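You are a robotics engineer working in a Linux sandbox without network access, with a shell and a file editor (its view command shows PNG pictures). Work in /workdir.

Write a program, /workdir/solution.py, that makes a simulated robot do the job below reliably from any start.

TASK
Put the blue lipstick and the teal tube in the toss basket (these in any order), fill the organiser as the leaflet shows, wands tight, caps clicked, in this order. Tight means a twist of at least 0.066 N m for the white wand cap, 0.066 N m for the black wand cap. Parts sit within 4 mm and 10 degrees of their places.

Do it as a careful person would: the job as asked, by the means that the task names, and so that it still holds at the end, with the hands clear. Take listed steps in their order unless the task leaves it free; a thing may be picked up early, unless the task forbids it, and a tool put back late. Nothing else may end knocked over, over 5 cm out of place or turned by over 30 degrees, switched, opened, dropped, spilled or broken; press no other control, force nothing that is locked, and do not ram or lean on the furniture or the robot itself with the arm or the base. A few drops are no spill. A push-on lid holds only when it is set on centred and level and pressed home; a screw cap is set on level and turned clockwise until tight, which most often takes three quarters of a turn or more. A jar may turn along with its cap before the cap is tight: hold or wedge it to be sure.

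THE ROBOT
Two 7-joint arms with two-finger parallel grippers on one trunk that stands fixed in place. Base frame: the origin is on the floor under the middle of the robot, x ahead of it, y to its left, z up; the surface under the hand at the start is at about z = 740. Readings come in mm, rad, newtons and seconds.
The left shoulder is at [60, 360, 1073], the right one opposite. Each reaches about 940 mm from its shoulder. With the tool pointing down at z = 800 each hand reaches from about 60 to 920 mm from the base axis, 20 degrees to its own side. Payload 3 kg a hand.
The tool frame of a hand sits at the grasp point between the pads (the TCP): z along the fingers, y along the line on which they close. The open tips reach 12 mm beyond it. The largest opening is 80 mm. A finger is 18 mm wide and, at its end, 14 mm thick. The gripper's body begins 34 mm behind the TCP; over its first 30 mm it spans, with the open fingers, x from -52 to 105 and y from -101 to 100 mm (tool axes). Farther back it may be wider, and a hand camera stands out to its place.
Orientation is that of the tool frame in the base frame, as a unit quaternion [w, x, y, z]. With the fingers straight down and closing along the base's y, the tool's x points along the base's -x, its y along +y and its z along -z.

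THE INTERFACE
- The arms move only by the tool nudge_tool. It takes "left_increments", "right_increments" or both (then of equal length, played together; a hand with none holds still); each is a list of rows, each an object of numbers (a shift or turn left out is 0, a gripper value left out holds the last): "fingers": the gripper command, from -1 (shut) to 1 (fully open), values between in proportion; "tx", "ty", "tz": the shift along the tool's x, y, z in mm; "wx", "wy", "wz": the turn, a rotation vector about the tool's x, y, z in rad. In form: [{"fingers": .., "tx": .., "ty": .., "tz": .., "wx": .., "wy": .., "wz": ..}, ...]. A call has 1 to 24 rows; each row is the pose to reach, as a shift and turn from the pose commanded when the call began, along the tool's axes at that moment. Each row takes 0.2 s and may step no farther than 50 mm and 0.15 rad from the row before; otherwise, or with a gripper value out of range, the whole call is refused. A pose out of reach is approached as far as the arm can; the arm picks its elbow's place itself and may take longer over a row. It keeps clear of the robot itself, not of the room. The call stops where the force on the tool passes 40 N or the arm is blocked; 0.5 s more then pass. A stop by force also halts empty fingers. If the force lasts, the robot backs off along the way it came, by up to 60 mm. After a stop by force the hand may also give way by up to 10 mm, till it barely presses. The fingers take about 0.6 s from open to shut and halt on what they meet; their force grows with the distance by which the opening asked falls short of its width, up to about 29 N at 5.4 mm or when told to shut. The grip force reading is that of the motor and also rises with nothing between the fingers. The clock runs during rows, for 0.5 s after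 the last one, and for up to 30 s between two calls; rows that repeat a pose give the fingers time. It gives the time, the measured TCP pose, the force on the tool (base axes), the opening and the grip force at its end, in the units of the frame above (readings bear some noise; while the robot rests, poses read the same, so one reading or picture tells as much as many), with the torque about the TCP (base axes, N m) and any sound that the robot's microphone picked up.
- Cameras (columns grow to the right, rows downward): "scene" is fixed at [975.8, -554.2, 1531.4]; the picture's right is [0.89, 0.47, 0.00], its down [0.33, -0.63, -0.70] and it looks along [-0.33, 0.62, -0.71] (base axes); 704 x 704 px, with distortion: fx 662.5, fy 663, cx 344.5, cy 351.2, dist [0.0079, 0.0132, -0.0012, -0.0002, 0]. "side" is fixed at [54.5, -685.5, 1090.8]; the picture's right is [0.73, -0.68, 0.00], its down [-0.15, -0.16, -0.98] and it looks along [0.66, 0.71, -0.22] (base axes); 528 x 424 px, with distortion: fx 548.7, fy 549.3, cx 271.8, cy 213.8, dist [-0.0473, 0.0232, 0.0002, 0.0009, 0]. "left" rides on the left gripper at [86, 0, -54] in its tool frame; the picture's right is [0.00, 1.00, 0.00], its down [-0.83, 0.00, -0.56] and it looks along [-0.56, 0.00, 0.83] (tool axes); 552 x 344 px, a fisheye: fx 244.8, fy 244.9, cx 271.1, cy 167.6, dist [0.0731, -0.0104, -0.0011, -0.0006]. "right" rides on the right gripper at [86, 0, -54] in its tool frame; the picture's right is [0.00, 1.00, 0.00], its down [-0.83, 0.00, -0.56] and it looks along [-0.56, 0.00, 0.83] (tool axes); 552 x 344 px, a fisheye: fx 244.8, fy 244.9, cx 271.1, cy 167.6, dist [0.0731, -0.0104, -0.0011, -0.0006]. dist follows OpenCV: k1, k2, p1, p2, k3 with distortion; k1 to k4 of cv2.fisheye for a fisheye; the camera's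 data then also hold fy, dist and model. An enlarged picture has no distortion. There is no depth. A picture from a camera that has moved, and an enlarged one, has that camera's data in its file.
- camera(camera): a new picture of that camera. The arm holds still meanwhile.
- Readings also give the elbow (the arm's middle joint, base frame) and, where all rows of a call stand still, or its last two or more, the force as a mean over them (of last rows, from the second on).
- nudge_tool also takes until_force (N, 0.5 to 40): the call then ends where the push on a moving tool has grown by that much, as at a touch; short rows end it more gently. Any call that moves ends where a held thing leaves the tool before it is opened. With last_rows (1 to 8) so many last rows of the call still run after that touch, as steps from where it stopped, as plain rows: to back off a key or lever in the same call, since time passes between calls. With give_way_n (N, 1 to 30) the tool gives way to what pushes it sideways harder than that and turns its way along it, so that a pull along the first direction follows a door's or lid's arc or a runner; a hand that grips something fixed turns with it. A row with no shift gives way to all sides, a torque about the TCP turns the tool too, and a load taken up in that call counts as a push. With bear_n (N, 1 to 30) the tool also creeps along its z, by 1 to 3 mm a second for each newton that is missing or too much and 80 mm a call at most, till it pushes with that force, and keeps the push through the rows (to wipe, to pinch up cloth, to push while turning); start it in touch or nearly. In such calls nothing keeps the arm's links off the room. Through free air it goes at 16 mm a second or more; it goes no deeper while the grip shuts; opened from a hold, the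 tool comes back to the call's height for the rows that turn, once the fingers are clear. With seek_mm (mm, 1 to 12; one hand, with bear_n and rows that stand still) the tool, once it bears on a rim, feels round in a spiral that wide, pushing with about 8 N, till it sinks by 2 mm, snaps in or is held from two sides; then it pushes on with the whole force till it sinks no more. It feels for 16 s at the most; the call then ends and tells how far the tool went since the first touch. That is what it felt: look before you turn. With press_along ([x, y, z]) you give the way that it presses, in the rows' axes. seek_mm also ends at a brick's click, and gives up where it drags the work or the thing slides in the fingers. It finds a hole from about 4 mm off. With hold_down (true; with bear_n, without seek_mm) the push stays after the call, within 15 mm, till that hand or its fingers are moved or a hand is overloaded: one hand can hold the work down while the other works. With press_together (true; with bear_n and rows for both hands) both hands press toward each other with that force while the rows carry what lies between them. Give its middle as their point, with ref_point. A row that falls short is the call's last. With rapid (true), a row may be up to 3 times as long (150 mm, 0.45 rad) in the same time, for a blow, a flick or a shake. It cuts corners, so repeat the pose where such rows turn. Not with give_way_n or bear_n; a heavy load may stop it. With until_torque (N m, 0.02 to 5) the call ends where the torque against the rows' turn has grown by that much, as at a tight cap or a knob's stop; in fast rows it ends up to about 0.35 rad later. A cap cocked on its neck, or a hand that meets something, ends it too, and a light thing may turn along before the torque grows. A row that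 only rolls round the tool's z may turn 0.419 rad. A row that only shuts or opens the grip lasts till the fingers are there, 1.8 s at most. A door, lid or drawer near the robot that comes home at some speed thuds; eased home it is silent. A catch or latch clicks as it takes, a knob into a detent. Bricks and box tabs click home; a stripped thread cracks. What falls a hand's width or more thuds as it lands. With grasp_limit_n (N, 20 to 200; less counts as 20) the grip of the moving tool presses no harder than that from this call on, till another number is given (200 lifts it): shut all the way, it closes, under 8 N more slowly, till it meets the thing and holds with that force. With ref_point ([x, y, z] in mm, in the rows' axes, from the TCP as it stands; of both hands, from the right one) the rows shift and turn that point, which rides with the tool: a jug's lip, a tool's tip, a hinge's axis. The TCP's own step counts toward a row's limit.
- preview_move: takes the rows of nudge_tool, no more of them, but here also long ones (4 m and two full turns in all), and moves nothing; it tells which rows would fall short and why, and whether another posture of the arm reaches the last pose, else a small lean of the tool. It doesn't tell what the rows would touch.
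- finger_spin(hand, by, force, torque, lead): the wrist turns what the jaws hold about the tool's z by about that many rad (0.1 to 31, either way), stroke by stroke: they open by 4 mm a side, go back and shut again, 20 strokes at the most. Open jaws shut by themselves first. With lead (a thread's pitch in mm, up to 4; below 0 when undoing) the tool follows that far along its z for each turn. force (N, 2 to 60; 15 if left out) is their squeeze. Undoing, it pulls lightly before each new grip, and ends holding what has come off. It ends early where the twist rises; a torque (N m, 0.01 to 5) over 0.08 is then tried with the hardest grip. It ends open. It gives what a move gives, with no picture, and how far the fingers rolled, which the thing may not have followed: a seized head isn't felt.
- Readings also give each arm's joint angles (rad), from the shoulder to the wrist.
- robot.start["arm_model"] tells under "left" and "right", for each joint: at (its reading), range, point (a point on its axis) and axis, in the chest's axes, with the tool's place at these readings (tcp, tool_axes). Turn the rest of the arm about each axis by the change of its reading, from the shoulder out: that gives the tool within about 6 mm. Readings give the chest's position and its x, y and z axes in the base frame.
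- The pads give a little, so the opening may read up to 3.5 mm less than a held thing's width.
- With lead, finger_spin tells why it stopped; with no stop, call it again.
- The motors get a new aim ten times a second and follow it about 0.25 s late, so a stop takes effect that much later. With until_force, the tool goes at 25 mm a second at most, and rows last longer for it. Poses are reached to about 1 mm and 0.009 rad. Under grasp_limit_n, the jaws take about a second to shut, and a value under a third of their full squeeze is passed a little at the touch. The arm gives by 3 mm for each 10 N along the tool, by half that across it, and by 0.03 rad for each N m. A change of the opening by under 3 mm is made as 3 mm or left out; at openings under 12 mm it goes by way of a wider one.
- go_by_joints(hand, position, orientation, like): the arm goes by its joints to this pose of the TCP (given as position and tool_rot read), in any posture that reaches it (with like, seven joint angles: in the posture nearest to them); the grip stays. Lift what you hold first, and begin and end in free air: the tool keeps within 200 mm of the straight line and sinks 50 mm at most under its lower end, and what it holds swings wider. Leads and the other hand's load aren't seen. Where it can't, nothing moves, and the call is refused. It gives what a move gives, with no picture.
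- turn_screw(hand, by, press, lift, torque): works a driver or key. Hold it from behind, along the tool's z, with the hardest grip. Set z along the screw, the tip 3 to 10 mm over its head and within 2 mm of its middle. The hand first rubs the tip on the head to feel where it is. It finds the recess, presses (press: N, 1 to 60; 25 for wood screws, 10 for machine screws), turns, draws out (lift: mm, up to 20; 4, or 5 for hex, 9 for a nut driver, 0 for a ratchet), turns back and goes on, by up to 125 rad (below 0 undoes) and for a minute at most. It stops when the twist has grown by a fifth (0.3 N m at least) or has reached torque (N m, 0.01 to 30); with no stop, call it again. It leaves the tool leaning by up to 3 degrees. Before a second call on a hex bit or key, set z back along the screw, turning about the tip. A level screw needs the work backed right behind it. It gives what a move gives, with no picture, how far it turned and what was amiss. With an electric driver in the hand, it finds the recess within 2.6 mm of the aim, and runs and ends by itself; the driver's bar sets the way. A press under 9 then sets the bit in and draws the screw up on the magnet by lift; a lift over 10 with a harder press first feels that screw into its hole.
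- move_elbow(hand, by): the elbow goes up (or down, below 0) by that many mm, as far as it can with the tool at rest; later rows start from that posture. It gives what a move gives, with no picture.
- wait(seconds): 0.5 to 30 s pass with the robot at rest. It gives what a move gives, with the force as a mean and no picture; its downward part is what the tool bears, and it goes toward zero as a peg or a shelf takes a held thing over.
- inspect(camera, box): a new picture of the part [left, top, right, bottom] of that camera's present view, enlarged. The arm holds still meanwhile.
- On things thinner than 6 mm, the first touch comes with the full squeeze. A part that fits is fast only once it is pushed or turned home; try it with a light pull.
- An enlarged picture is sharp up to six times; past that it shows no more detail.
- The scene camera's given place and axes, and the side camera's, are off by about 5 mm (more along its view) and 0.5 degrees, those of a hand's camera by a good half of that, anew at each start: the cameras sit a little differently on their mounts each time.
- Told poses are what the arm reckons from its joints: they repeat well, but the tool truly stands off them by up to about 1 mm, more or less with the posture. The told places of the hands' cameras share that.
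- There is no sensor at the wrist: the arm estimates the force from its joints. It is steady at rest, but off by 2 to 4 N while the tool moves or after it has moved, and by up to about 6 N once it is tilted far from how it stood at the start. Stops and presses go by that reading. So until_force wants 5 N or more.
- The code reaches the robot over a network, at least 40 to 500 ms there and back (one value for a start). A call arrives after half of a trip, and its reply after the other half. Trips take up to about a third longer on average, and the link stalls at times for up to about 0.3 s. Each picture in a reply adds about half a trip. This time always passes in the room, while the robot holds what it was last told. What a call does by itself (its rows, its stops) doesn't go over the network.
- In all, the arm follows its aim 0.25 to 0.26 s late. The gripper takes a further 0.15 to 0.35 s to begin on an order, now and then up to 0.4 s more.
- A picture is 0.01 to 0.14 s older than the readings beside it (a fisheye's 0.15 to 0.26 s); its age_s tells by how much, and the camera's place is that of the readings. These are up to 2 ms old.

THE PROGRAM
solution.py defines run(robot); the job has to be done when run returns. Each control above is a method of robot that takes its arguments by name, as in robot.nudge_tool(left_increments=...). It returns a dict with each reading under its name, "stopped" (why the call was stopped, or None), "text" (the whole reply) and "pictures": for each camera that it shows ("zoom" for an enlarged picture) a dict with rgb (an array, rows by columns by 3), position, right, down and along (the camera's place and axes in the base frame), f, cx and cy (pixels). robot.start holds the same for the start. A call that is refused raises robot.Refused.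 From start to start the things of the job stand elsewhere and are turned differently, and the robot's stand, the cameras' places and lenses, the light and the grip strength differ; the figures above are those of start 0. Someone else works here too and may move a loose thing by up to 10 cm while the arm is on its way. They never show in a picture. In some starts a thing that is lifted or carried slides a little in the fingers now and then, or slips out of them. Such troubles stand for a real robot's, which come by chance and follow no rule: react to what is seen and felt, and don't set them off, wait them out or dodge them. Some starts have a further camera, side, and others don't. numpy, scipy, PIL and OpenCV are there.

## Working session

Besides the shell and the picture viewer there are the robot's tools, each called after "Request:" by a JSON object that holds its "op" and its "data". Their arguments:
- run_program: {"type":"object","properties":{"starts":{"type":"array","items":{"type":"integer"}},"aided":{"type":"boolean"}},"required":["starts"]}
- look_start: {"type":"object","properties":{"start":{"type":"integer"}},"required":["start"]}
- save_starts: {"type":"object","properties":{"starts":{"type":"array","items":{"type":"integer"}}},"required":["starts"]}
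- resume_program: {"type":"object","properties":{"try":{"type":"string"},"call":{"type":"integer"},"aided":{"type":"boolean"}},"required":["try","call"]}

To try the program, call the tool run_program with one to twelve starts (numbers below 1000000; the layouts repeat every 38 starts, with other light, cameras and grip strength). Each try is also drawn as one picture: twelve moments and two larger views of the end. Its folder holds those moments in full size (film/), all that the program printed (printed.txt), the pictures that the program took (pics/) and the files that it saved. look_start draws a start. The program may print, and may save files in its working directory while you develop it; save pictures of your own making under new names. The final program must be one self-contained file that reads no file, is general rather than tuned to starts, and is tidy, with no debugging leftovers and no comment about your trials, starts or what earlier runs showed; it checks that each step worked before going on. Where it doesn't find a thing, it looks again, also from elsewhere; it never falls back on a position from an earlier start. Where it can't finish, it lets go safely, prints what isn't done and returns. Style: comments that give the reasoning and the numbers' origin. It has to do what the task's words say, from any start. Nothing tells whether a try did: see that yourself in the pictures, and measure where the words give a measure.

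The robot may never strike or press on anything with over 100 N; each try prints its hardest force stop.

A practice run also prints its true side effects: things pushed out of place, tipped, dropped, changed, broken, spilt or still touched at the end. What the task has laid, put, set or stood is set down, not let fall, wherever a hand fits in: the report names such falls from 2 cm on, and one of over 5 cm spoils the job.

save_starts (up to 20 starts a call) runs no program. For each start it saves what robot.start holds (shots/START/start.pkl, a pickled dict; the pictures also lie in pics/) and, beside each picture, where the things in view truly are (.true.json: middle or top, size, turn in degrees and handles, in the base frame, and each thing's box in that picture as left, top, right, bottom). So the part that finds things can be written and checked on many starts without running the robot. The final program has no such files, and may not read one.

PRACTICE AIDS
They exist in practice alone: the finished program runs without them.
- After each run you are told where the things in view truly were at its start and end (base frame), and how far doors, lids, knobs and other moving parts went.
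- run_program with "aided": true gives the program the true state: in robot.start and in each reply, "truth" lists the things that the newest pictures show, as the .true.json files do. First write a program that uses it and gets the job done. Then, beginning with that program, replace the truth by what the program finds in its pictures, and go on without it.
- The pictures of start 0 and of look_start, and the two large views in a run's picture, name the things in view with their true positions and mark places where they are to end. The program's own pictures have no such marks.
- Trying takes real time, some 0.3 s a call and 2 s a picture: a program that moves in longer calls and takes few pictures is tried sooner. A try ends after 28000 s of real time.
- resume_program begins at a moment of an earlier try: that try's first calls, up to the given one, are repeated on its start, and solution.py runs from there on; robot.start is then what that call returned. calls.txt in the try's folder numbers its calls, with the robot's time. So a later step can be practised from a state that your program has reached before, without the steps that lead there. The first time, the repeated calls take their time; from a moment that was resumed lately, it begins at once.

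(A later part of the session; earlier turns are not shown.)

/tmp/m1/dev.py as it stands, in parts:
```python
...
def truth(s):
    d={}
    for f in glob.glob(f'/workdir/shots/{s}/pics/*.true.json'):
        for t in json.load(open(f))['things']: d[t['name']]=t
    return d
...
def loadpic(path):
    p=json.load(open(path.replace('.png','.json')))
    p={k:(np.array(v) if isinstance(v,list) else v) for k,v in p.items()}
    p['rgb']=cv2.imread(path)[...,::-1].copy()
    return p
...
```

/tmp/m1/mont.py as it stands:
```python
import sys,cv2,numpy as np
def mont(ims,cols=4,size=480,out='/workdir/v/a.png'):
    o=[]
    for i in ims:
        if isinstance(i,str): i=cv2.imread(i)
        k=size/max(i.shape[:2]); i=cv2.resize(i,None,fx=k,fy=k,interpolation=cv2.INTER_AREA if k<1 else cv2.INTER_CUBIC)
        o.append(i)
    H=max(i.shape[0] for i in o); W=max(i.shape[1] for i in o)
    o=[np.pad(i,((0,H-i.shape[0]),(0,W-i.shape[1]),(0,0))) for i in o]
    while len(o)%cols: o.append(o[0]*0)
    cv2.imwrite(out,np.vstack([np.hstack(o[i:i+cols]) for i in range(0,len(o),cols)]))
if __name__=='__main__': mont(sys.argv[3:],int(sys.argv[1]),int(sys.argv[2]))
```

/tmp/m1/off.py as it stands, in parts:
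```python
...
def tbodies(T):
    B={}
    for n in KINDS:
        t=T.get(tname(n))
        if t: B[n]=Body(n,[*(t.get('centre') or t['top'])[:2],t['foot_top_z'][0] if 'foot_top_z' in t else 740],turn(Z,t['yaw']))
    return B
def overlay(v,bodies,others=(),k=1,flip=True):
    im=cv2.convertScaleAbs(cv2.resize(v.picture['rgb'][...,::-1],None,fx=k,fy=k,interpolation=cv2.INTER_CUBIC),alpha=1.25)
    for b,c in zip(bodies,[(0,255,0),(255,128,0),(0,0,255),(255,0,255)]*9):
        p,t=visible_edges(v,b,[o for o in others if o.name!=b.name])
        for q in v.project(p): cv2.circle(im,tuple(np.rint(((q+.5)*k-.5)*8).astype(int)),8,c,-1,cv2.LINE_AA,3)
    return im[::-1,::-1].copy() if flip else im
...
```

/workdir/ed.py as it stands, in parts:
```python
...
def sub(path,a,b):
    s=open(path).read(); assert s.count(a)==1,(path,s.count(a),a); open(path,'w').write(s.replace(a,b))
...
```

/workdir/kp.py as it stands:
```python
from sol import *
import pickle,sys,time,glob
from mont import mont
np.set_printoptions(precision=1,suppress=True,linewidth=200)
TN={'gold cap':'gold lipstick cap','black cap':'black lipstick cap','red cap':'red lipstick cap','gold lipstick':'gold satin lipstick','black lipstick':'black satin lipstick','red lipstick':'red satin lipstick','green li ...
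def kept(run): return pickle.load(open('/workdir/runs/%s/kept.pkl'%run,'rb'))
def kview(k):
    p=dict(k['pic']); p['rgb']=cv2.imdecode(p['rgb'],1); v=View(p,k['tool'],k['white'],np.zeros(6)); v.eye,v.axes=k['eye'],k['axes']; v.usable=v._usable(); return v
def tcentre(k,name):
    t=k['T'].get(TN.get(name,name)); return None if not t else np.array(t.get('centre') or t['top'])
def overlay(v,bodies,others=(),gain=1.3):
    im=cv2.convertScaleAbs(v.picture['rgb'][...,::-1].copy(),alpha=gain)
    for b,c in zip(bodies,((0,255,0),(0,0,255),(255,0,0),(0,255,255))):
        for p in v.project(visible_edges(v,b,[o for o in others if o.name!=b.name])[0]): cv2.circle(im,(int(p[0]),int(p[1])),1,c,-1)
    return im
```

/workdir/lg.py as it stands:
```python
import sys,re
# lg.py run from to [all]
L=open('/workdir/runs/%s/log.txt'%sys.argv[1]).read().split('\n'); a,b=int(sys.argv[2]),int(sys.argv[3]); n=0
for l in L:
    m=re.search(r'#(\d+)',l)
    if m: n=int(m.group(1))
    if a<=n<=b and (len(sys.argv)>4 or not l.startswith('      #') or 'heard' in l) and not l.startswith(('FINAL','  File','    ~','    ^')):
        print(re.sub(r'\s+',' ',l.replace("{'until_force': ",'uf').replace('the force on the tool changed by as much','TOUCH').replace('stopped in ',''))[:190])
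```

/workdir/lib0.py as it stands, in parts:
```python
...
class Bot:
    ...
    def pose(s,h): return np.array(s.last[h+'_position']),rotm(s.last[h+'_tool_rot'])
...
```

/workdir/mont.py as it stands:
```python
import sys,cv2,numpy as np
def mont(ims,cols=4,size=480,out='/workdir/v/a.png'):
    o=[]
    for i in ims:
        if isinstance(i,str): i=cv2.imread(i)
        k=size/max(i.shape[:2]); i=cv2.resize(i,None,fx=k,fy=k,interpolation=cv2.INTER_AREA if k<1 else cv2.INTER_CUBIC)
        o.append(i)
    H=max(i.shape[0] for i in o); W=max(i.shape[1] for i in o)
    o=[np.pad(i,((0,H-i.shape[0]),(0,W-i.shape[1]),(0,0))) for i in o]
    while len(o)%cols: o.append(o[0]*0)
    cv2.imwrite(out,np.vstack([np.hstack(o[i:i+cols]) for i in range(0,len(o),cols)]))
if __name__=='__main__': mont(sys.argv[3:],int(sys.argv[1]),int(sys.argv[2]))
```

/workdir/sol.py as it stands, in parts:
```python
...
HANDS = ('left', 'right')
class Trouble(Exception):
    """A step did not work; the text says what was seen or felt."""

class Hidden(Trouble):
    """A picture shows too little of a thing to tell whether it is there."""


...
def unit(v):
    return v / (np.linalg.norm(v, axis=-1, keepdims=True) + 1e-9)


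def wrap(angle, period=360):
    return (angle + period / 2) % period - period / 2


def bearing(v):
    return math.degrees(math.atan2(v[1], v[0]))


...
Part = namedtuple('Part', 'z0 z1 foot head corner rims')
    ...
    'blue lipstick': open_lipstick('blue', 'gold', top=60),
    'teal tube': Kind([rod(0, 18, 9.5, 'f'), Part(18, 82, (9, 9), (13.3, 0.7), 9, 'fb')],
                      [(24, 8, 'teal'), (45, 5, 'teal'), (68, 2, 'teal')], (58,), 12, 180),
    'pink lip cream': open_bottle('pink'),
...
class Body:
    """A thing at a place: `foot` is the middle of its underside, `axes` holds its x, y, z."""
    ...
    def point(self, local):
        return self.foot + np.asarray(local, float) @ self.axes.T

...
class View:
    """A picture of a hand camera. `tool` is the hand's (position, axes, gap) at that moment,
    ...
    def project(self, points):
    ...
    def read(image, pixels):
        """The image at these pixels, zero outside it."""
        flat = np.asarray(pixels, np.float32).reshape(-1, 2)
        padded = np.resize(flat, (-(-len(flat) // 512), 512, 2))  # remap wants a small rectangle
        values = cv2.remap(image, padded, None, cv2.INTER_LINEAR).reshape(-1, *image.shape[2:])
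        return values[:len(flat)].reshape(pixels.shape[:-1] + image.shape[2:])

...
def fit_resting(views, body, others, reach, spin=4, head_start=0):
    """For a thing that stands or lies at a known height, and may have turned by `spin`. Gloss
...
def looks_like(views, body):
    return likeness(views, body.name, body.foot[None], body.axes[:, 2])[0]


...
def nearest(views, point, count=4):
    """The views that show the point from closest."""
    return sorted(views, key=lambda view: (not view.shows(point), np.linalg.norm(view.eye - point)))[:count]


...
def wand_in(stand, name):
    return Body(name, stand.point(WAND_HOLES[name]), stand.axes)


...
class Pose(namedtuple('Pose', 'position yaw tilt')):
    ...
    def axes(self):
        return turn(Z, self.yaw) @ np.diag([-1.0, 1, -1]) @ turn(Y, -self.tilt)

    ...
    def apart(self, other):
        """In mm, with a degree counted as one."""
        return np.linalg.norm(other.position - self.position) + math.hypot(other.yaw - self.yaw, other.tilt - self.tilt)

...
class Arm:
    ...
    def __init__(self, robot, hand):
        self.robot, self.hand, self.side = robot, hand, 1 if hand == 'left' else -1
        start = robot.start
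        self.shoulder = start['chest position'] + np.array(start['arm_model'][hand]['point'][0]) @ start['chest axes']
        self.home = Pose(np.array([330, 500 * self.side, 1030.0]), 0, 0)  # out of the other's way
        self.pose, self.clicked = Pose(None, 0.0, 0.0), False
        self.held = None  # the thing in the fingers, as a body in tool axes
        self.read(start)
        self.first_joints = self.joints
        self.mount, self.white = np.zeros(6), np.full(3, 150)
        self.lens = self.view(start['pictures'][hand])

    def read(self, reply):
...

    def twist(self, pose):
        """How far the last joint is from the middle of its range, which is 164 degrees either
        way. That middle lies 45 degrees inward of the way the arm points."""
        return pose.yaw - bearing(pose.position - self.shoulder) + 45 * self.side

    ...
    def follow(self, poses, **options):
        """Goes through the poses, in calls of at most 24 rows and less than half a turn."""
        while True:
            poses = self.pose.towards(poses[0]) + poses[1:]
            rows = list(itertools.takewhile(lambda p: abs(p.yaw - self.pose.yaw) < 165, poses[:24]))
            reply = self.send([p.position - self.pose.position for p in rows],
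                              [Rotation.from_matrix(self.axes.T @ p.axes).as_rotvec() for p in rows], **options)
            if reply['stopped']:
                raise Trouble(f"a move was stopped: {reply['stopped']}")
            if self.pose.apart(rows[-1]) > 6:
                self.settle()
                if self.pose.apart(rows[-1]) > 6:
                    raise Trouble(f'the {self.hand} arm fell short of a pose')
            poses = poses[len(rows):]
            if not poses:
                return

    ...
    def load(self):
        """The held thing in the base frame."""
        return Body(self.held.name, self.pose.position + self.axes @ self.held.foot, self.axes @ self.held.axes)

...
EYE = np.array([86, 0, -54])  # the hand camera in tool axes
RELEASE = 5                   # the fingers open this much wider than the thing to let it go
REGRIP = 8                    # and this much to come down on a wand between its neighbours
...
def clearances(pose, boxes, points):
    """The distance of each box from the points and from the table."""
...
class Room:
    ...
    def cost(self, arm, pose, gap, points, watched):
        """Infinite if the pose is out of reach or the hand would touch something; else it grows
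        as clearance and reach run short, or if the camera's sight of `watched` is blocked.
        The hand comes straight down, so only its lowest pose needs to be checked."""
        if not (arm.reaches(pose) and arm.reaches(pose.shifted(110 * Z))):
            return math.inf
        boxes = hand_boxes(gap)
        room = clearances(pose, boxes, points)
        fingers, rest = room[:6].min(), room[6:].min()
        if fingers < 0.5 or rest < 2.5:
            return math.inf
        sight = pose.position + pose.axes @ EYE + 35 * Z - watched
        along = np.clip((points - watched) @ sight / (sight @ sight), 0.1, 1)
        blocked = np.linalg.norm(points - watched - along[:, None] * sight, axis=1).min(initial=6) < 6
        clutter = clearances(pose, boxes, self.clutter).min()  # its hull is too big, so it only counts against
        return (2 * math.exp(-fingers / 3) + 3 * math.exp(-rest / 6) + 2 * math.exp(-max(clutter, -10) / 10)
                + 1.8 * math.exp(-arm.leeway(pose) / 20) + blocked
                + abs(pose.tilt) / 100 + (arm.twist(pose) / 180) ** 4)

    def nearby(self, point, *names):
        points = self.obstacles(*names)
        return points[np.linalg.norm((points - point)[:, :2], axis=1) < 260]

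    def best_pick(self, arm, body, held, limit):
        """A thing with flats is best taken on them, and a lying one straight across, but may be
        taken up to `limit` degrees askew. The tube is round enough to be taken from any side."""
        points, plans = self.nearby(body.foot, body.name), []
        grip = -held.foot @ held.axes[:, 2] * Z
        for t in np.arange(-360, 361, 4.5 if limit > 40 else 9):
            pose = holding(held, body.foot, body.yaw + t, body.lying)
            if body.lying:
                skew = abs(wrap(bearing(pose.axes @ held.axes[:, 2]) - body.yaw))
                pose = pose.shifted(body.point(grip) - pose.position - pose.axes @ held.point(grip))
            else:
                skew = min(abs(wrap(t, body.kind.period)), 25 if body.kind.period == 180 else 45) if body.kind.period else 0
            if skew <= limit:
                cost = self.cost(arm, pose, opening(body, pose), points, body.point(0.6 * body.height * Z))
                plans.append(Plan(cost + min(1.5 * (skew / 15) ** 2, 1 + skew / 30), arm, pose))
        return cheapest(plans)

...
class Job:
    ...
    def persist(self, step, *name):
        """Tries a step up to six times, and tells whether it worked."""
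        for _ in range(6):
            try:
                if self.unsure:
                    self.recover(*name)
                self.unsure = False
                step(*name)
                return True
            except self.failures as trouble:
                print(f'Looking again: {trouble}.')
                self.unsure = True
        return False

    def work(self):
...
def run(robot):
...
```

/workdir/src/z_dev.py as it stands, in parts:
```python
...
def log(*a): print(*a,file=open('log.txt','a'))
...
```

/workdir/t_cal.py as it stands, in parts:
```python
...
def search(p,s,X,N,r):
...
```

View /workdir/v/sh.png

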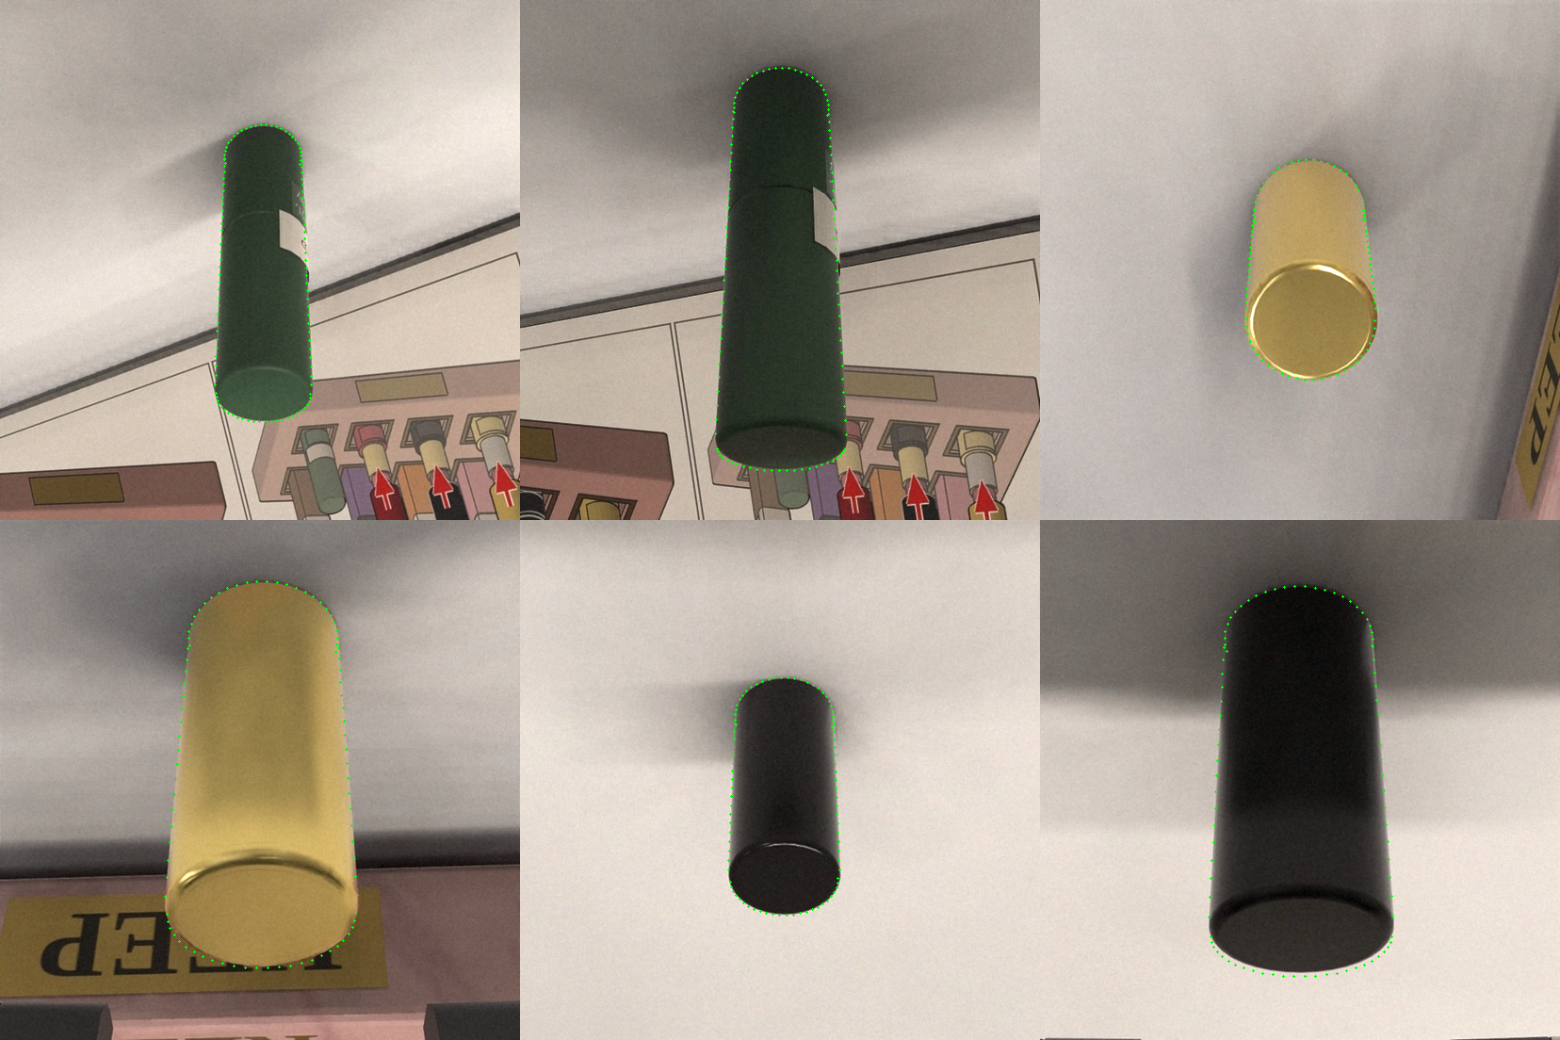

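```bash
cd /workdir && cat top.py; python top.py 36; python - <<'E'
import pickle
k=pickle.load(open('runs/023_start36/kept.pkl','rb'))
x=[x for x in k if x['n']==238][0]
for n,t in x['T'].items(): print(n,t.get('centre'),t['yaw'])
print([(o[0],o[1].round()) for o in x['others']])
E
python lg.py 023_start36 239 246 a; grep -n "!!" runs/023_start36/log.txt; ls runs/023_start36/film
```

```text
from mock import *
from mont import mont
def plot(B,sheet,title):
    im=np.full((800,720,3),235,np.uint8); f=lambda p:(int(520-p[1]*.9),int(800-(p[0]-250)*.95))
    col={'blue':(255,0,0),'teal':(160,160,0),'pink':(200,120,255),'purple':(200,0,150),'orange':(0,130,255),'brown':(40,80,130),'white':(255,255,255),'black':(0,0,0),'gold':(0,190,220),'red':(0,0,255),'green':(0,130,0),'organiser':(170,170,220),'basket':(120,120,120),'stand':(80,150,200)}
    for p in sheet[::3]: cv2.circle(im,f(p),1,(150,150,150),-1)
    for n,b in sorted(B.items(),key=lambda x:x[0] not in('organiser','basket','stand')):
        cv2.fillConvexPoly(im,cv2.convexHull(np.array([f(p) for p in b.skin])),col[n.split()[0]])
        if n in CAPS: cv2.putText(im,'c',f(b.foot+(5,-12,0)),0,.6,(0,0,0))
    for n,c in CELLS.items(): cv2.circle(im,f(B['organiser'].point((*c,0))),6,col[n.split()[0]],1)
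    for s in(1,-1): cv2.circle(im,f((60,360*s)),int(800*.92),(0,180,0),1)
    cv2.putText(im,title,(10,30),0,1,(0,0,0),2); return im[:660]
if __name__=='__main__':
    ims=[]
    for n in sys.argv[1:]:
        F=Fake(int(n),0,0,None); ims.append(plot(F.B,F.sheet,n)); print(n,F.B['organiser'].foot.round(),round(F.B['organiser'].yaw),F.leaflet[0].round())
    mont(ims,3,620)
36 [694. -26. 740.] -91 [799. -62. 740.]
blue lipstick [679.0, -327.0, 772.0] -120.0
toss basket None 170.0
teal tube [632.0, -316.0, 783.0] -102.0
marble organiser [694.0, -26.0, 755.0] -91.0
gold satin lipstick [651.0, 98.0, 774.0] -85.0
black satin lipstick [645.0, 254.0, 774.0] 87.0
red satin lipstick [628.0, -160.0, 774.0] 171.0
green satin lipstick [773.0, -148.0, 778.0] -155.0
pink lip cream [720.0, 33.0, 783.0] 1.0
orange lip cream [720.0, -7.0, 799.0] -1.0
purple lip cream [721.0, -112.0, 898.0] -91.0
brown lip cream [702.0, -163.0, 789.0] -82.0
gold lipstick cap [729.0, 249.0, 762.0] 122.0
black lipstick cap [580.0, 1.0, 762.0] 115.0
red lipstick cap [379.0, 0.0, 762.0] -163.0
white wand cap [768.0, -193.0, 795.0] -90.0
[('organiser', array([694., -26., 740.])), ('basket', array([ 656., -320.,  740.])), ('stand', array([ 766., -215.,  740.])), ('white wand cap', array([ 766., -192.,  752.])), ('black wand cap', array([ 766., -237.,  752.])), ('gold cap', array([728., 249., 740.])), ('black cap', array([581.,   1., 740.])), ('gold lipstick', array([651.,  98., 740.])), ('red lipstick', array([ 629., -158.,  740.])), ('black lipstick', array([645., 254., 740.])), ('green lipstick', array([ 774., -147.,  740.])), ('brown lip cream', array([ 911., -296.,  740.])), ('red cap', array([379.,   0., 740.])), ('blue lipstick', array([ 681., -324.,  742.])), ('teal tube', array([ 632., -316.,  742.])),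 ('pink lip cream', array([720.,  33., 750.])), ('orange lip cream', array([719.,  -6., 750.]))]
 #239 r 9 rows [721.2, -45.1, 839.3] y89 F [-0.3, 0.4, 14.2] M -0.18 gap 18.5 J 0.1 0.3 0.4 -1.5 e1231 
 TROUBLE #240 the right arm fell short of a pose
 #242 r 11 rows [719.7, -48.7, 932.5] y89 F [1.7, -0.5, -0.6] M -0.07 gap 18.5 J 0.1 0.4 0.4 -1.5 e1275 
 put to None [370. 130. 740.]
 #243 r 15 rows [369.4, 128.6, 821.6] y-231 F [0.9, 0.1, 1.7] M -0.06 gap 18.5 J 0.3 0.6 0.5 -1.8 e1299 
 #244 r 13 rows uf6} [369.3, 129.0, 793.1] y-231 F [-0.4, -2.1, 3.4] M -0.15 gap 18.5 J 0.3 0.6 0.4 -1.9 e1280 ['row 12 (right hand): the force on the tool changed by as mu']
 lower (0, 0) above 0.1 tip off [ 0.1 -1.7] yaw 129 tilt 30 err [-0.1 0.3 0.1] dyaw 0 ttilt 0
 #245 r 3 rows f=-0.39 [369.3, 129.1, 793.1] y-231 F [-0.5, -2.0, 2.8] M -0.15 gap 24.4 J 0.3 0.6 0.4 -1.8 e1280 
 #246 r 5 rows [369.1, 128.9, 833.8] y-231 F [0.5, -1.7, 0.9] M -0.14 gap 24.4 J 0.3 0.6 0.5 -1.8 e1306 
00_0s.png
01_37s.png
02_89s.png
03_158s.png
04_227s.png
05_355s.png
06_498s.png
07_769s.png
08_899s.png
09_1052s.png
10_1294s.png
11_1500s.png
```

View /workdir/v/a.png

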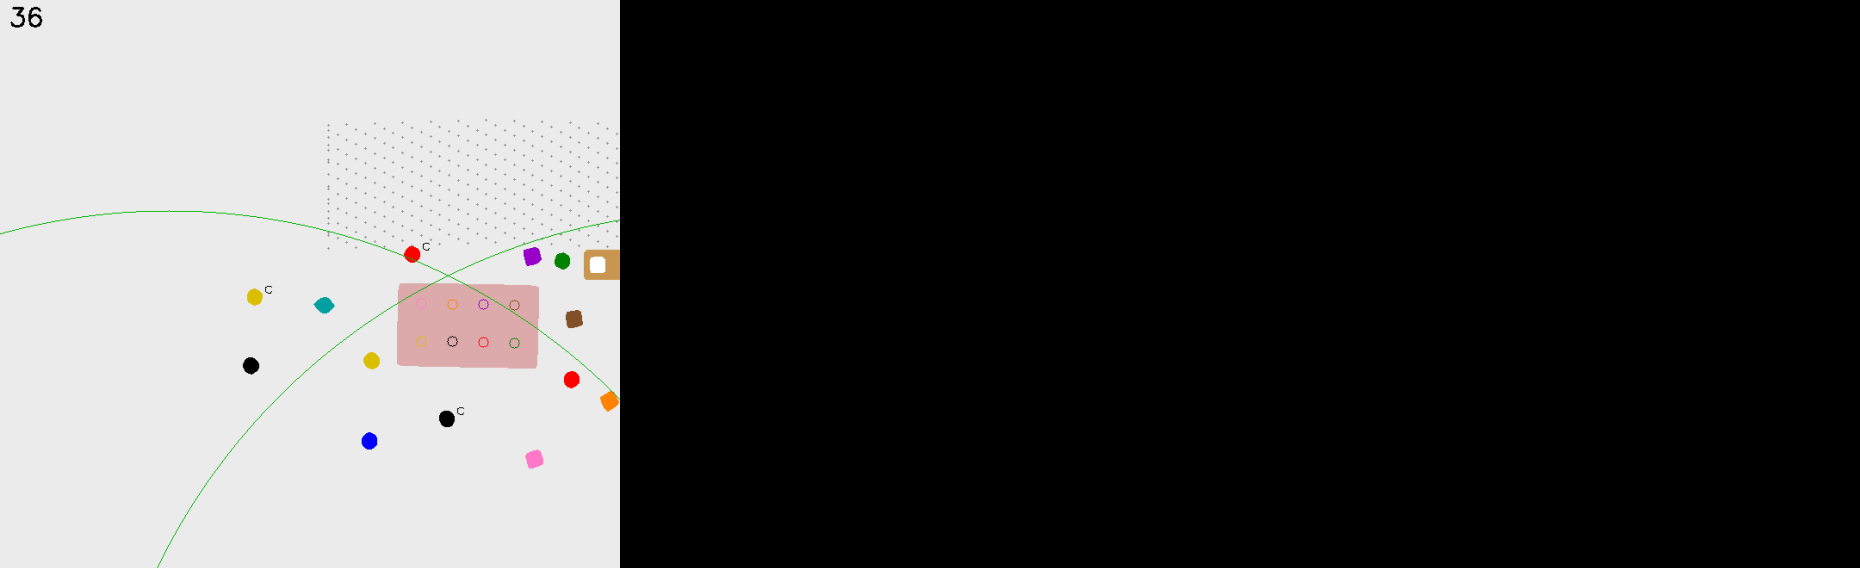

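```bash
cd /workdir && grep -n "found\|brown" runs/023_start36/log.txt | cut -c1-200 | head; grep -h "found" runs/02[0-3]*/log.txt | grep -v "missing \[\] \[\]" | cut -c1-250; ls runs/023_start36/pics | head -40; cat dev.py; ls runs/011_start74 | head
```

```text
35:  found [814.2 -68.  740. ] missing [] [('brown lip cream', False, 'err [ 208.7 -132.5   -0. ] dyaw 40 ttilt 0')]
237:  found [814.2 -68.  740. ] missing [] []
271:== #326 t=614 brown lip cream
273:    #329 examine brown lip cream q 0.66 shift [ 0.1  0.3 -0. ] err [0.2 1.1 0. ] dyaw 0 ttilt 0 like 0.21
274:  grip brown lip cream right [ 702.2 -161.9  830. ] yaw 8 tilt 0 cost 0.3
277:    #333 examine brown lip cream q 0.78 shift [ 0.3  0.1 -0. ] err [0.5 1.2 0. ] dyaw 0 ttilt 0 like 0.40
285:    #341 examine_load brown lip cream q 0.81 shift [-0.3 -0.9 -0.4] err [ 0.1  1.1 -0.9] dyaw 0 ttilt 0 like 0.46
288:   ~~ #342 slid brown lip cream [-1.8  1.4 -0.1] tilt 0 expected 0 foot z 779 held 7s
289:    #345 examine_load brown lip cream q 0.77 shift [-0.2 -0.6  0.1] err [-0.1  0.8  0. ] dyaw 1 ttilt 0 like 0.47
302:    #357 examine brown lip cream q 0.84 shift [ 0.2  0.1 -0. ] err [-0.2  0.  -0. ] dyaw 1 ttilt 0 like 0.09
  found [902.5  28.  740. ] missing [] [('blue lipstick', False, 'err [ 4.9 -0.6 -0. ] dyaw 0 ttilt 0')]
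  found [920.4  22.  740. ] missing [] [('gold lipstick', False, 'err [ 4.2 -1.6 -0. ] dyaw -0 ttilt 0')]
  found [871.2  70.  740. ] missing [] [('teal tube', True, 'err [-1.4 -4.4  3.7] dyaw 84 ttilt 98')]
  found [871.2  70.  740. ] missing [] [('teal tube', True, 'err [-1.7 -4.7  3.7] dyaw 83 ttilt 98')]
  found [871.2  70.  740. ] missing [] [('teal tube', True, 'err [-1.3 -4.2  3.7] dyaw 86 ttilt 98')]
  found [871.2  70.  740. ] missing [] [('teal tube', False, 'err [-31.3  10.   35. ] dyaw 72 ttilt 98')]
  found [871.2  70.  740. ] missing [] [('teal tube', False, 'err [-33.3   2.6  35. ] dyaw 52 ttilt 98')]
  found [814.2 -68.  740. ] missing [] [('brown lip cream', False, 'err [ 208.7 -132.5   -0. ] dyaw 40 ttilt 0')]
000_left.json
000_left.png
000_right.json
000_right.png
000_scene.json
000_scene.png
000_side.json
000_side.png
009_left.json
009_left.png
013_left.json
013_left.png
017_left.json
017_left.png
022_left.json
022_left.png
026_left.json
026_left.png
030_left.json
030_left.png
036_right.json
036_right.png
040_right.json
040_right.png
044_right.json
044_right.png
049_right.json
049_right.png
053_right.json
053_right.png
057_right.json
057_right.png
060_zoom.json
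060_zoom.png
064_zoom.json
064_zoom.png
067_zoom.json
067_zoom.png
071_zoom.json
071_zoom.png
import json,glob,pickle,numpy as np,cv2
def truth(s):
    d={}
    for f in glob.glob(f'/workdir/shots/{s}/pics/*.true.json'):
        for t in json.load(open(f))['things']: d[t['name']]=t
    return d
def start(s): return pickle.load(open(f'/workdir/shots/{s}/start.pkl','rb'))
def loadpic(path):
    p=json.load(open(path.replace('.png','.json')))
    p={k:(np.array(v) if isinstance(v,list) else v) for k,v in p.items()}
    p['rgb']=cv2.imread(path)[...,::-1].copy()
    return p
def proj(p,X):
    X=np.asarray(X,float); d=X-p['position']
    c=np.stack([d@p['right'],d@p['down'],d@p['along']],-1)
    fy=p.get('fy',p['f'])
    if p.get('model')=='fisheye':
        r=np.hypot(c[...,0],c[...,1])+1e-9; th=np.arctan2(r,c[...,2]); k=p['dist']
        t=th*(1+k[0]*th**2+k[1]*th**4+k[2]*th**6+k[3]*th**8)
        x=c[...,0]*t/r; y=c[...,1]*t/r
    else:
        x=c[...,0]/c[...,2]; y=c[...,1]/c[...,2]
        if 'dist' in p:
            k1,k2,p1,p2,k3=p['dist']; r2=x*x+y*y; g=1+k1*r2+k2*r2**2+k3*r2**3
            x,y=x*g+2*p1*x*y+p2*(r2+2*x*x), y*g+p1*(r2+2*y*y)+2*p2*x*y
    return np.stack([p['f']*x+p['cx'],fy*y+p['cy']],-1)
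def plane(p,O,ex,ey,xr,yr,k,grid=10,gain=1.3):
    u,v=np.meshgrid(xr[0]+np.arange(int((xr[1]-xr[0])*k))/k,yr[1]-np.arange(int((yr[1]-yr[0])*k))/k)
    X=np.asarray(O)+u[...,None]*np.asarray(ex)+v[...,None]*np.asarray(ey)
    q=proj(p,X).astype(np.float32)
    im=cv2.convertScaleAbs(cv2.remap(p['rgb'][...,::-1].copy(),q[...,0],q[...,1],cv2.INTER_CUBIC),alpha=gain)
    if grid:
        o=im.copy()
        for t in range(-1500,1500,grid):
            x=int(round((t-xr[0])*k)); y=int(round((yr[1]-t)*k))
            cv2.line(o,(x,0),(x,5000),(0,255,0),1); cv2.line(o,(0,y),(5000,y),(0,255,0),1)
        im=cv2.addWeighted(im,.75,o,.25,0)
        for t in range(-1500,1500,grid):
            x=int(round((t-xr[0])*k)); y=int(round((yr[1]-t)*k))
            cv2.putText(im,str(t),(x,im.shape[0]-3),0,.35,(0,255,255)); cv2.putText(im,str(t),(0,y),0,.35,(0,255,255))
    return im
def data(path):
    d=pickle.load(open(path+'/data.pkl','rb'))
    for r in d['rec']: r['pic']['rgb']=cv2.imdecode(r['pic']['rgb'],1)
    return d
calls.txt
data.pkl
film
film.png
log.txt
pics
printed.txt
solution.py
```

```bash
cd /workdir && cat runs/023_start36/pics/009_left.json | head -c 900; echo; cat > ds.py <<'E'
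"""First surveys of past runs, offline."""
from kp import *
import re,json,os
from dev import loadpic,truth
from off import tbodies
def tool_of(p):
    A=np.array([p['right'],p['down'],p['along']]); L=np.array([[0,1,0],[-.829,0,-.559],[-.559,0,.829]])
    R=A.T@L; return p['position']-R@EYE,R,80
def first(run):
    d='/workdir/runs/%s/'%run; log=open(d+'log.txt').read(); views=[]
    for h in HANDS:
        m=re.search(r'mount %s \[(.*?)\]'%h,log); m=np.array(m.group(1).split(),float)
        P=[loadpic(f) for f in sorted(glob.glob(d+'pics/*_%s.png'%h))[1:7]]
        W=np.median([p['rgb'][60:220:4,100:450:4] for p in P],(0,1,2)); views+=[View(p,tool_of(p),W,m) for p in P]
    s=int(run.split('start')[1]); B=tbodies(truth(s%38))
    B['stand']=Body('stand',B['white wand cap'].point((22.5,0,-12)),B['white wand cap'].axes); B['black wand cap']=wand_in(B['stand'],'black wand cap')
    m=re.search(r'found \[(.*?)\]',log); leaflet=np.array(m.group(1).split(),float),np.eye(3)
    return views,B,leaflet
def runs(pat='02[0-9]_*'):
    out=[]
    for f in sorted(glob.glob('/workdir/runs/'+pat)):
        if os.path.exists(f+'/log.txt') and 'found [' in open(f+'/log.txt').read() and len(glob.glob(f+'/pics/*_right.png'))>6: out.append(f.split('/')[-1])
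    return out
E
cat > t34.py <<'E'
from ds import *
views,B,leaflet=first('023_start36')
b=Body('brown lip cream',(911,-296,740))
ims=[]
for bb in (b,B['brown lip cream']):
  for v in nearest(views,bb.foot,3):
    im=overlay(v,[bb]); c=v.project(bb.middle).astype(int); im=cv2.copyMakeBorder(im,70,70,70,70,0)[c[1]:c[1]+140,c[0]:c[0]+140]; ims.append(cv2.resize(im,(420,420),interpolation=cv2.INTER_CUBIC))
  print(looks_like(views,bb),fit_resting(nearest(views,bb.foot),bb,[],4,spin=180).quality)
cv2.imwrite('v/a.png',np.vstack([np.hstack(ims[:3]),np.hstack(ims[3:])]))
print(runs('0[12][0-9]_*'))
E
python t34.py
```

```text
{"position": [383.7, 129.8, 1053.8], "right": [-0.0012, 1.0, 0.002], "down": [0.8265, -0.0002, 0.5629], "along": [0.5629, 0.0023, -0.8265], "f": 244.8, "cx": 271.1, "cy": 167.6, "fy": 244.9, "dist": [0.0731, -0.0104, -0.0011, -0.0006], "model": "fisheye", "age_s": 0.202}
0.23347851625854685 0.3053551976649504
0.28423611245100355 0.6551318196775023
['016_start4', '017_start1', '017_start2', '017_start3', '017_start4', '017_start6', '017_start9', '019_start1', '019_start10', '019_start11', '019_start12', '019_start13', '019_start14', '019_start15', '019_start17', '019_start18', '019_start19', '019_start2', '019_start3', '020_start1', '020_start12', '020_start14', '020_start15', '020_start17', '020_start19', '020_start2', '022_start16', '022_start23', '022_start28', '022_start29', '022_start34', '022_start5', '022_start7', '023_start0', '023_start16', '023_start22', '023_start23', '023_start28', '023_start36', '023_start5', '023_start8']
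```

View /workdir/v/a.png

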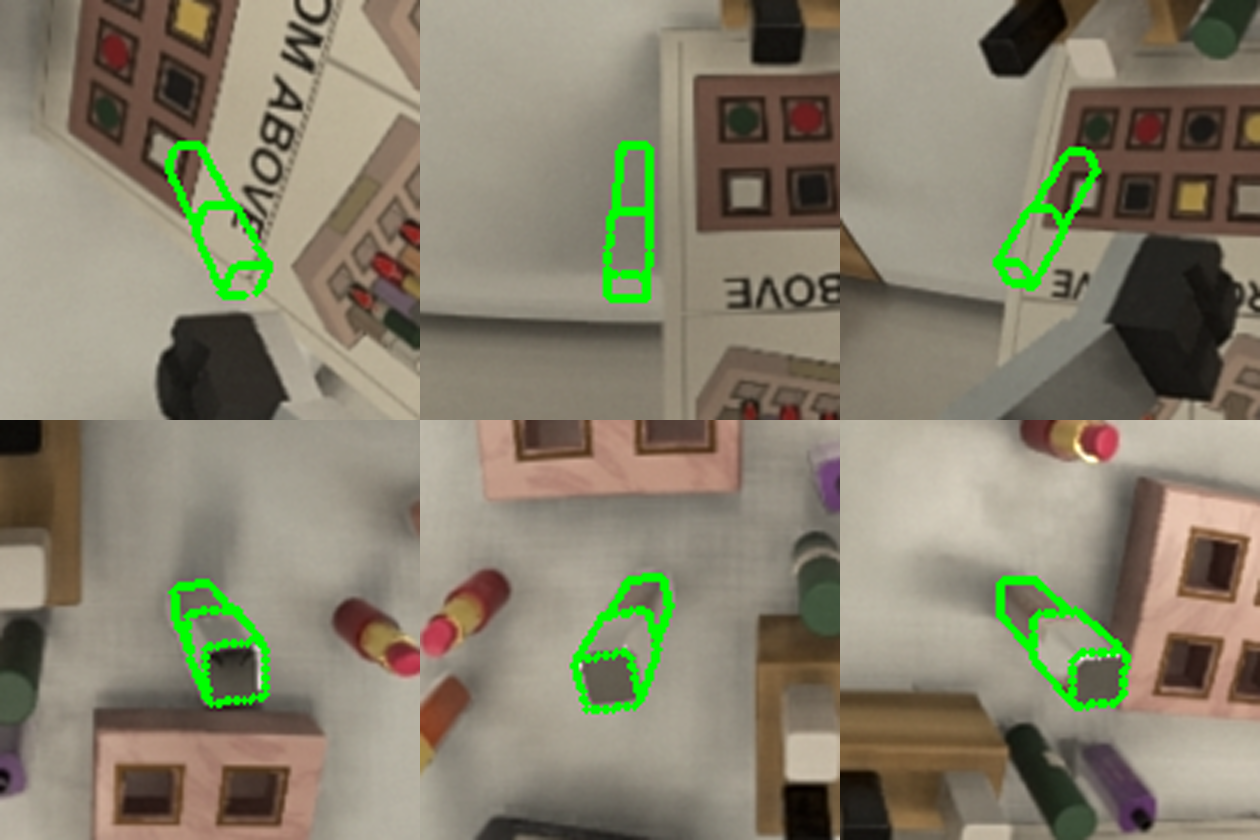

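```bash
cd /workdir && pkill -f mock.py; tail -n +22 o1.txt | cut -c1-330; cat ed.py build.py; cat > p1.py <<'E'
from ed import *
sub(A,"""Part(18, 82, (9, 9), (13.3, 0.7), 9, 'fb')],
                      [(24, 8, 'teal'), (45, 5, 'teal'), (68, 2, 'teal')], (58,), 12, 180),""","""Part(18, 82, (9, 9), (0.7, 13.3), 9, 'fb')],
                      [(24, 8, 'teal'), (45, 5, 'teal'), (68, 2, 'teal')], (58,), 19, 180),""")
sub(A,'''class Hidden(Trouble):''','''class Blocked(Trouble):
    """An arm did not get to a pose."""


class Hidden(Trouble):''')
sub(D,'''raise Trouble(f"a move was stopped''','''raise Blocked(f"a move was stopped''')
sub(D,'''raise Trouble(f'the {self.hand} arm fell short''','''raise Blocked(f'the {self.hand} arm fell short''')
sub(D,'''    def twist(self, pose):''','''    def wrist(self, pose):
        """The wrist's place, as an upright pose whose x points to the shoulder."""
        line, axis = self.shoulder - pose.position, pose.axes[:, 2]
        return Pose(pose.position - 207 * axis + 88 * unit(line - (line @ axis) * axis), bearing(-line), 0)

    def twist(self, pose):''')
sub(D,'''        self.held = None  # the thing in the fingers, as a body in tool axes
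''','''        self.held = None  # the thing in the fingers, as a body in tool axes
        self.snags = []   # the poses at which it was blocked
''')
sub(E,'''RELEASE = 5 ''','''FOREARM = np.array([[(-70, -120, -200), (150, 120, 70)]])  # a box round the wrist and the forearm's end
RELEASE = 5 ''')
sub(E,'''        if fingers < 0.5 or rest < 2.5:
            return math.inf
''','''        if fingers < 0.5 or rest < 2.5 or clearances(arm.wrist(pose), FOREARM, points)[0] < 0:
            return math.inf
''')
sub(E,'''                + abs(pose.tilt) / 100 + (arm.twist(pose) / 180) ** 4)''','''                + abs(pose.tilt) / 100 + (arm.twist(pose) / 180) ** 4
                + 5 * sum(pose.apart(snag) < 70 for snag in arm.snags))''')
sub(E,'''[:, :2], axis=1) < 260]''','''[:, :2], axis=1) < 380]''')
sub(E,'''                skew = min(abs(wrap(t, body.kind.period)), 25 if body.kind.period == 180 else 45) if body.kind.period else 0
''','''                skew = {0: 0, 90: abs(wrap(t, 90)), 180: min(abs(wrap(t - 90, 180)), 25)}[body.kind.period]
''')
sub(F,'''                print(f'Looking again: {trouble}.')
''','''                print(f'Looking again: {trouble}.')
                if isinstance(trouble, Blocked):
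                    self.active.snags.append(self.active.pose)
''')
E
python p1.py && python build.py && export OMP_NUM_THREADS=1 && time python mock.py 22 36 2>&1 | cut -c1-400
```

```text
59 6/15 552 calls 82s  ['moved orange lip cream', 'slip white wand cap'] extra [] [] ['Looking again: no hand can get at the white wand cap.', 'Not done: white wand cap, black wand cap, gold lipstick, black lipstick, red lipstick, green lipstick, gold cap, black cap, red cap.']
60 15/15 980 calls 69s  ['moved gold lipstick', 'moved gold cap', 'moved red cap'] extra ['blue lipstick'] ['gold cap>None r-46:5.9'] []
61 15/15 844 calls 44s  ['HIT teal tube #8 box 2', 'HIT teal tube #9 box 1', 'HIT teal tube #9 box 0', 'HIT teal tube #9 box 3', 'slip black wand cap', 'moved red lipstick'] extra ['black lipstick'] ['black wand cap>lie r0:11.4', 'black wand cap>lie r0:12.7', 'black wand cap>purple lip cream l-39:6.8'] []
62 15/15 1109 calls 58s  ['slip white wand cap', 'HIT white wand cap #6 box 3', 'HIT white wand cap #7 box 3', 'HIT white wand cap #5 box 0', 'moved gold lipstick', 'moved red cap'] extra ['black lipstick'] ['white wand cap>lie l-20:15.4', 'white wand cap>pink lip cream l-39:4.3', 'white wand cap>lie l29:16.1', 'white wand cap>p
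63 15/15 991 calls 39s  ['moved teal tube', 'moved gold lipstick', 'moved red lipstick', 'moved black cap'] extra ['teal tube'] [] []
64 15/15 808 calls 32s  ['moved pink lip cream', 'moved orange lip cream'] extra [] [] []
65 15/15 1242 calls 97s  ['slip orange lip cream', 'moved black lipstick', 'HIT orange lip cream #6 box 0', 'HIT orange lip cream #7 box 0', 'slip gold lipstick', 'slip black lipstick', 'moved gold cap'] extra ['teal tube', 'orange lip cream', 'black lipstick', 'gold lipstick', 'red cap', 'gold cap'] ['orange lip cream>lie l0:14
66 15/15 1240 calls 89s {'organiser': 45} ['moved blue lipstick', 'slip pink lip cream', 'moved red lipstick', 'moved purple lip cream', 'moved gold lipstick', 'slip gold lipstick'] extra ['pink lip cream', 'red lipstick', 'orange lip cream', 'gold cap', 'purple lip cream', 'gold lipstick'] ['pink lip cream>lie l0:10.7', 'pink l
A,B,C,D,E,F=['/workdir/src/'+n for n in ('a_things.py','b_see.py','c_find.py','d_arm.py','e_plan.py','f_job.py')]; ZD='/workdir/src/z_dev.py'
def sub(path,a,b):
    s=open(path).read(); assert s.count(a)==1,(path,s.count(a),a); open(path,'w').write(s.replace(a,b))
def between(path,a,b,new):
    s=open(path).read(); i=s.index(a); j=s.index(b,i) if b else len(s); open(path,'w').write(s[:i]+new+s[j:])
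import glob,sys
src=''.join(open(f).read() for f in sorted(glob.glob('/workdir/src/[a-y]_*.py')))
open('/workdir/sol.py','w').write(src)
if len(sys.argv)>1:
    open('/workdir/solution.py','w').write(src+(open('/workdir/src/'+sys.argv[1]).read() if sys.argv[1]!='final' else ''))
22 12/15 877 calls 260s  [] extra ['blue lipstick', 'teal tube'] [] ['Looking again: no hand can get at the gold cap.', 'Not done: gold cap, black cap, red cap.']
36 15/15 819 calls 83s  [] extra ['red cap', 'purple lip cream'] ['purple lip cream>None r0:7.6'] []
real	5m43.339s
user	5m29.944s
sys	0m13.308s
```

```bash
cd /workdir && cat t24.py t28.py t30.py; python top.py 22
```

```text
from mock import *
np.set_printoptions(precision=1,suppress=True)
def room(n):
    F=Fake(n,0,0,None); sol.View=V; arms=[Arm(F,h) for h in HANDS]; R=Room(arms); R.things.update(F.B); R.sheet=F.sheet; R.bases.update({w:'stand' for w in WANDS}); R.update(R.things['stand']); grid=table_grid(np.arange(370,900,10.),np.arange(-350,500,10.)).reshape(-1,3); R.clear=grid[~under_leaflet(F.leaflet,grid,40)]; return F,R
def brute(R,name,grips,skip=()):
    b=R.things[name]; pts=R.nearby(b.foot,name,*skip); out=[]
    for arm in R.arms:
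        for grip in grips:
            best=(-99,)
            for tilt in range(-60,61,3):
                for ahead in(0,4,8):
                    h=in_hand(name,grip,tilt,ahead*np.sign(tilt))
                    for yaw in range(-270,270,4):
                        p=holding(h,b.foot,yaw)
                        if arm.reaches(p):
                            c=clearances(p,hand_boxes(opening(b,p) if grip<66 else 18),pts).min()
                            if c>best[0]: best=(round(c,1),'tilt',tilt,'ahead',ahead,'yaw',yaw,'skew',round(wrap(yaw-b.yaw,90)),'str',round(arm.stretch(p)))
            print('  ',arm.hand,grip,skip,best)
if __name__=='__main__':
  for n in map(int,sys.argv[1:]):
    F,R=room(n); print(n,R.things['purple lip cream'].foot,R.things['stand'].foot)
    for x in('pink lip cream','orange lip cream'): R.forget(x)
    brute(R,'purple lip cream',(62,69)); brute(R,'purple lip cream',(62,),('white wand cap',))
from t24 import *
F,R=room(7)
for n in('blue lipstick','teal tube','pink lip cream','orange lip cream'): R.forget(n)
R.things['organiser']=R.things['organiser'].moved(-45*X)
b=R.things['purple lip cream']; print(b.foot,b.yaw,R.things['stand'].foot)
pts=R.nearby(b.foot,b.name); res=[]
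for arm in R.arms:
  for tilt in range(0,48,2):
    g0=58.7+12*math.cos(math.radians(tilt))+9*math.sin(math.radians(tilt))
    for grip in (g0,g0+2,62):
      for ahead in (0,3,6):
        h=in_hand(b.name,grip,tilt,ahead)
        for yaw in range(-180,180,3):
            p=holding(h,b.foot,yaw)
            if arm.stretch(p)<722 and abs(arm.twist(p))<158:
                c=clearances(p,hand_boxes(opening(b,p)),pts)
                res.append((round(min(c[6:].min(),c[:6].min()+2),1),arm.hand,round(grip,1),tilt,ahead,yaw,round(arm.stretch(p)),round(arm.stretch(p.shifted(110*Z))),c.round()))
res.sort(key=lambda r:-r[0])
for r in res[:12]: print(r)
print()
for r in [r for r in res if r[6]<712 and r[7]<712][:12]: print(r)
from t24 import *
F,R=room(int(sys.argv[1]))
for name,goal,r in R.rehearsal():
    t=time.time()
    g,p=r.route(name)
    print(name,g.base,p.arm and (p.arm.hand,p.pose.position,p.pose[1:]),'%.1f'%p.cost,'%.1fs'%(time.time()-t),flush=True)
22 [622.   6. 740.] -40 [923.  88. 740.]
```

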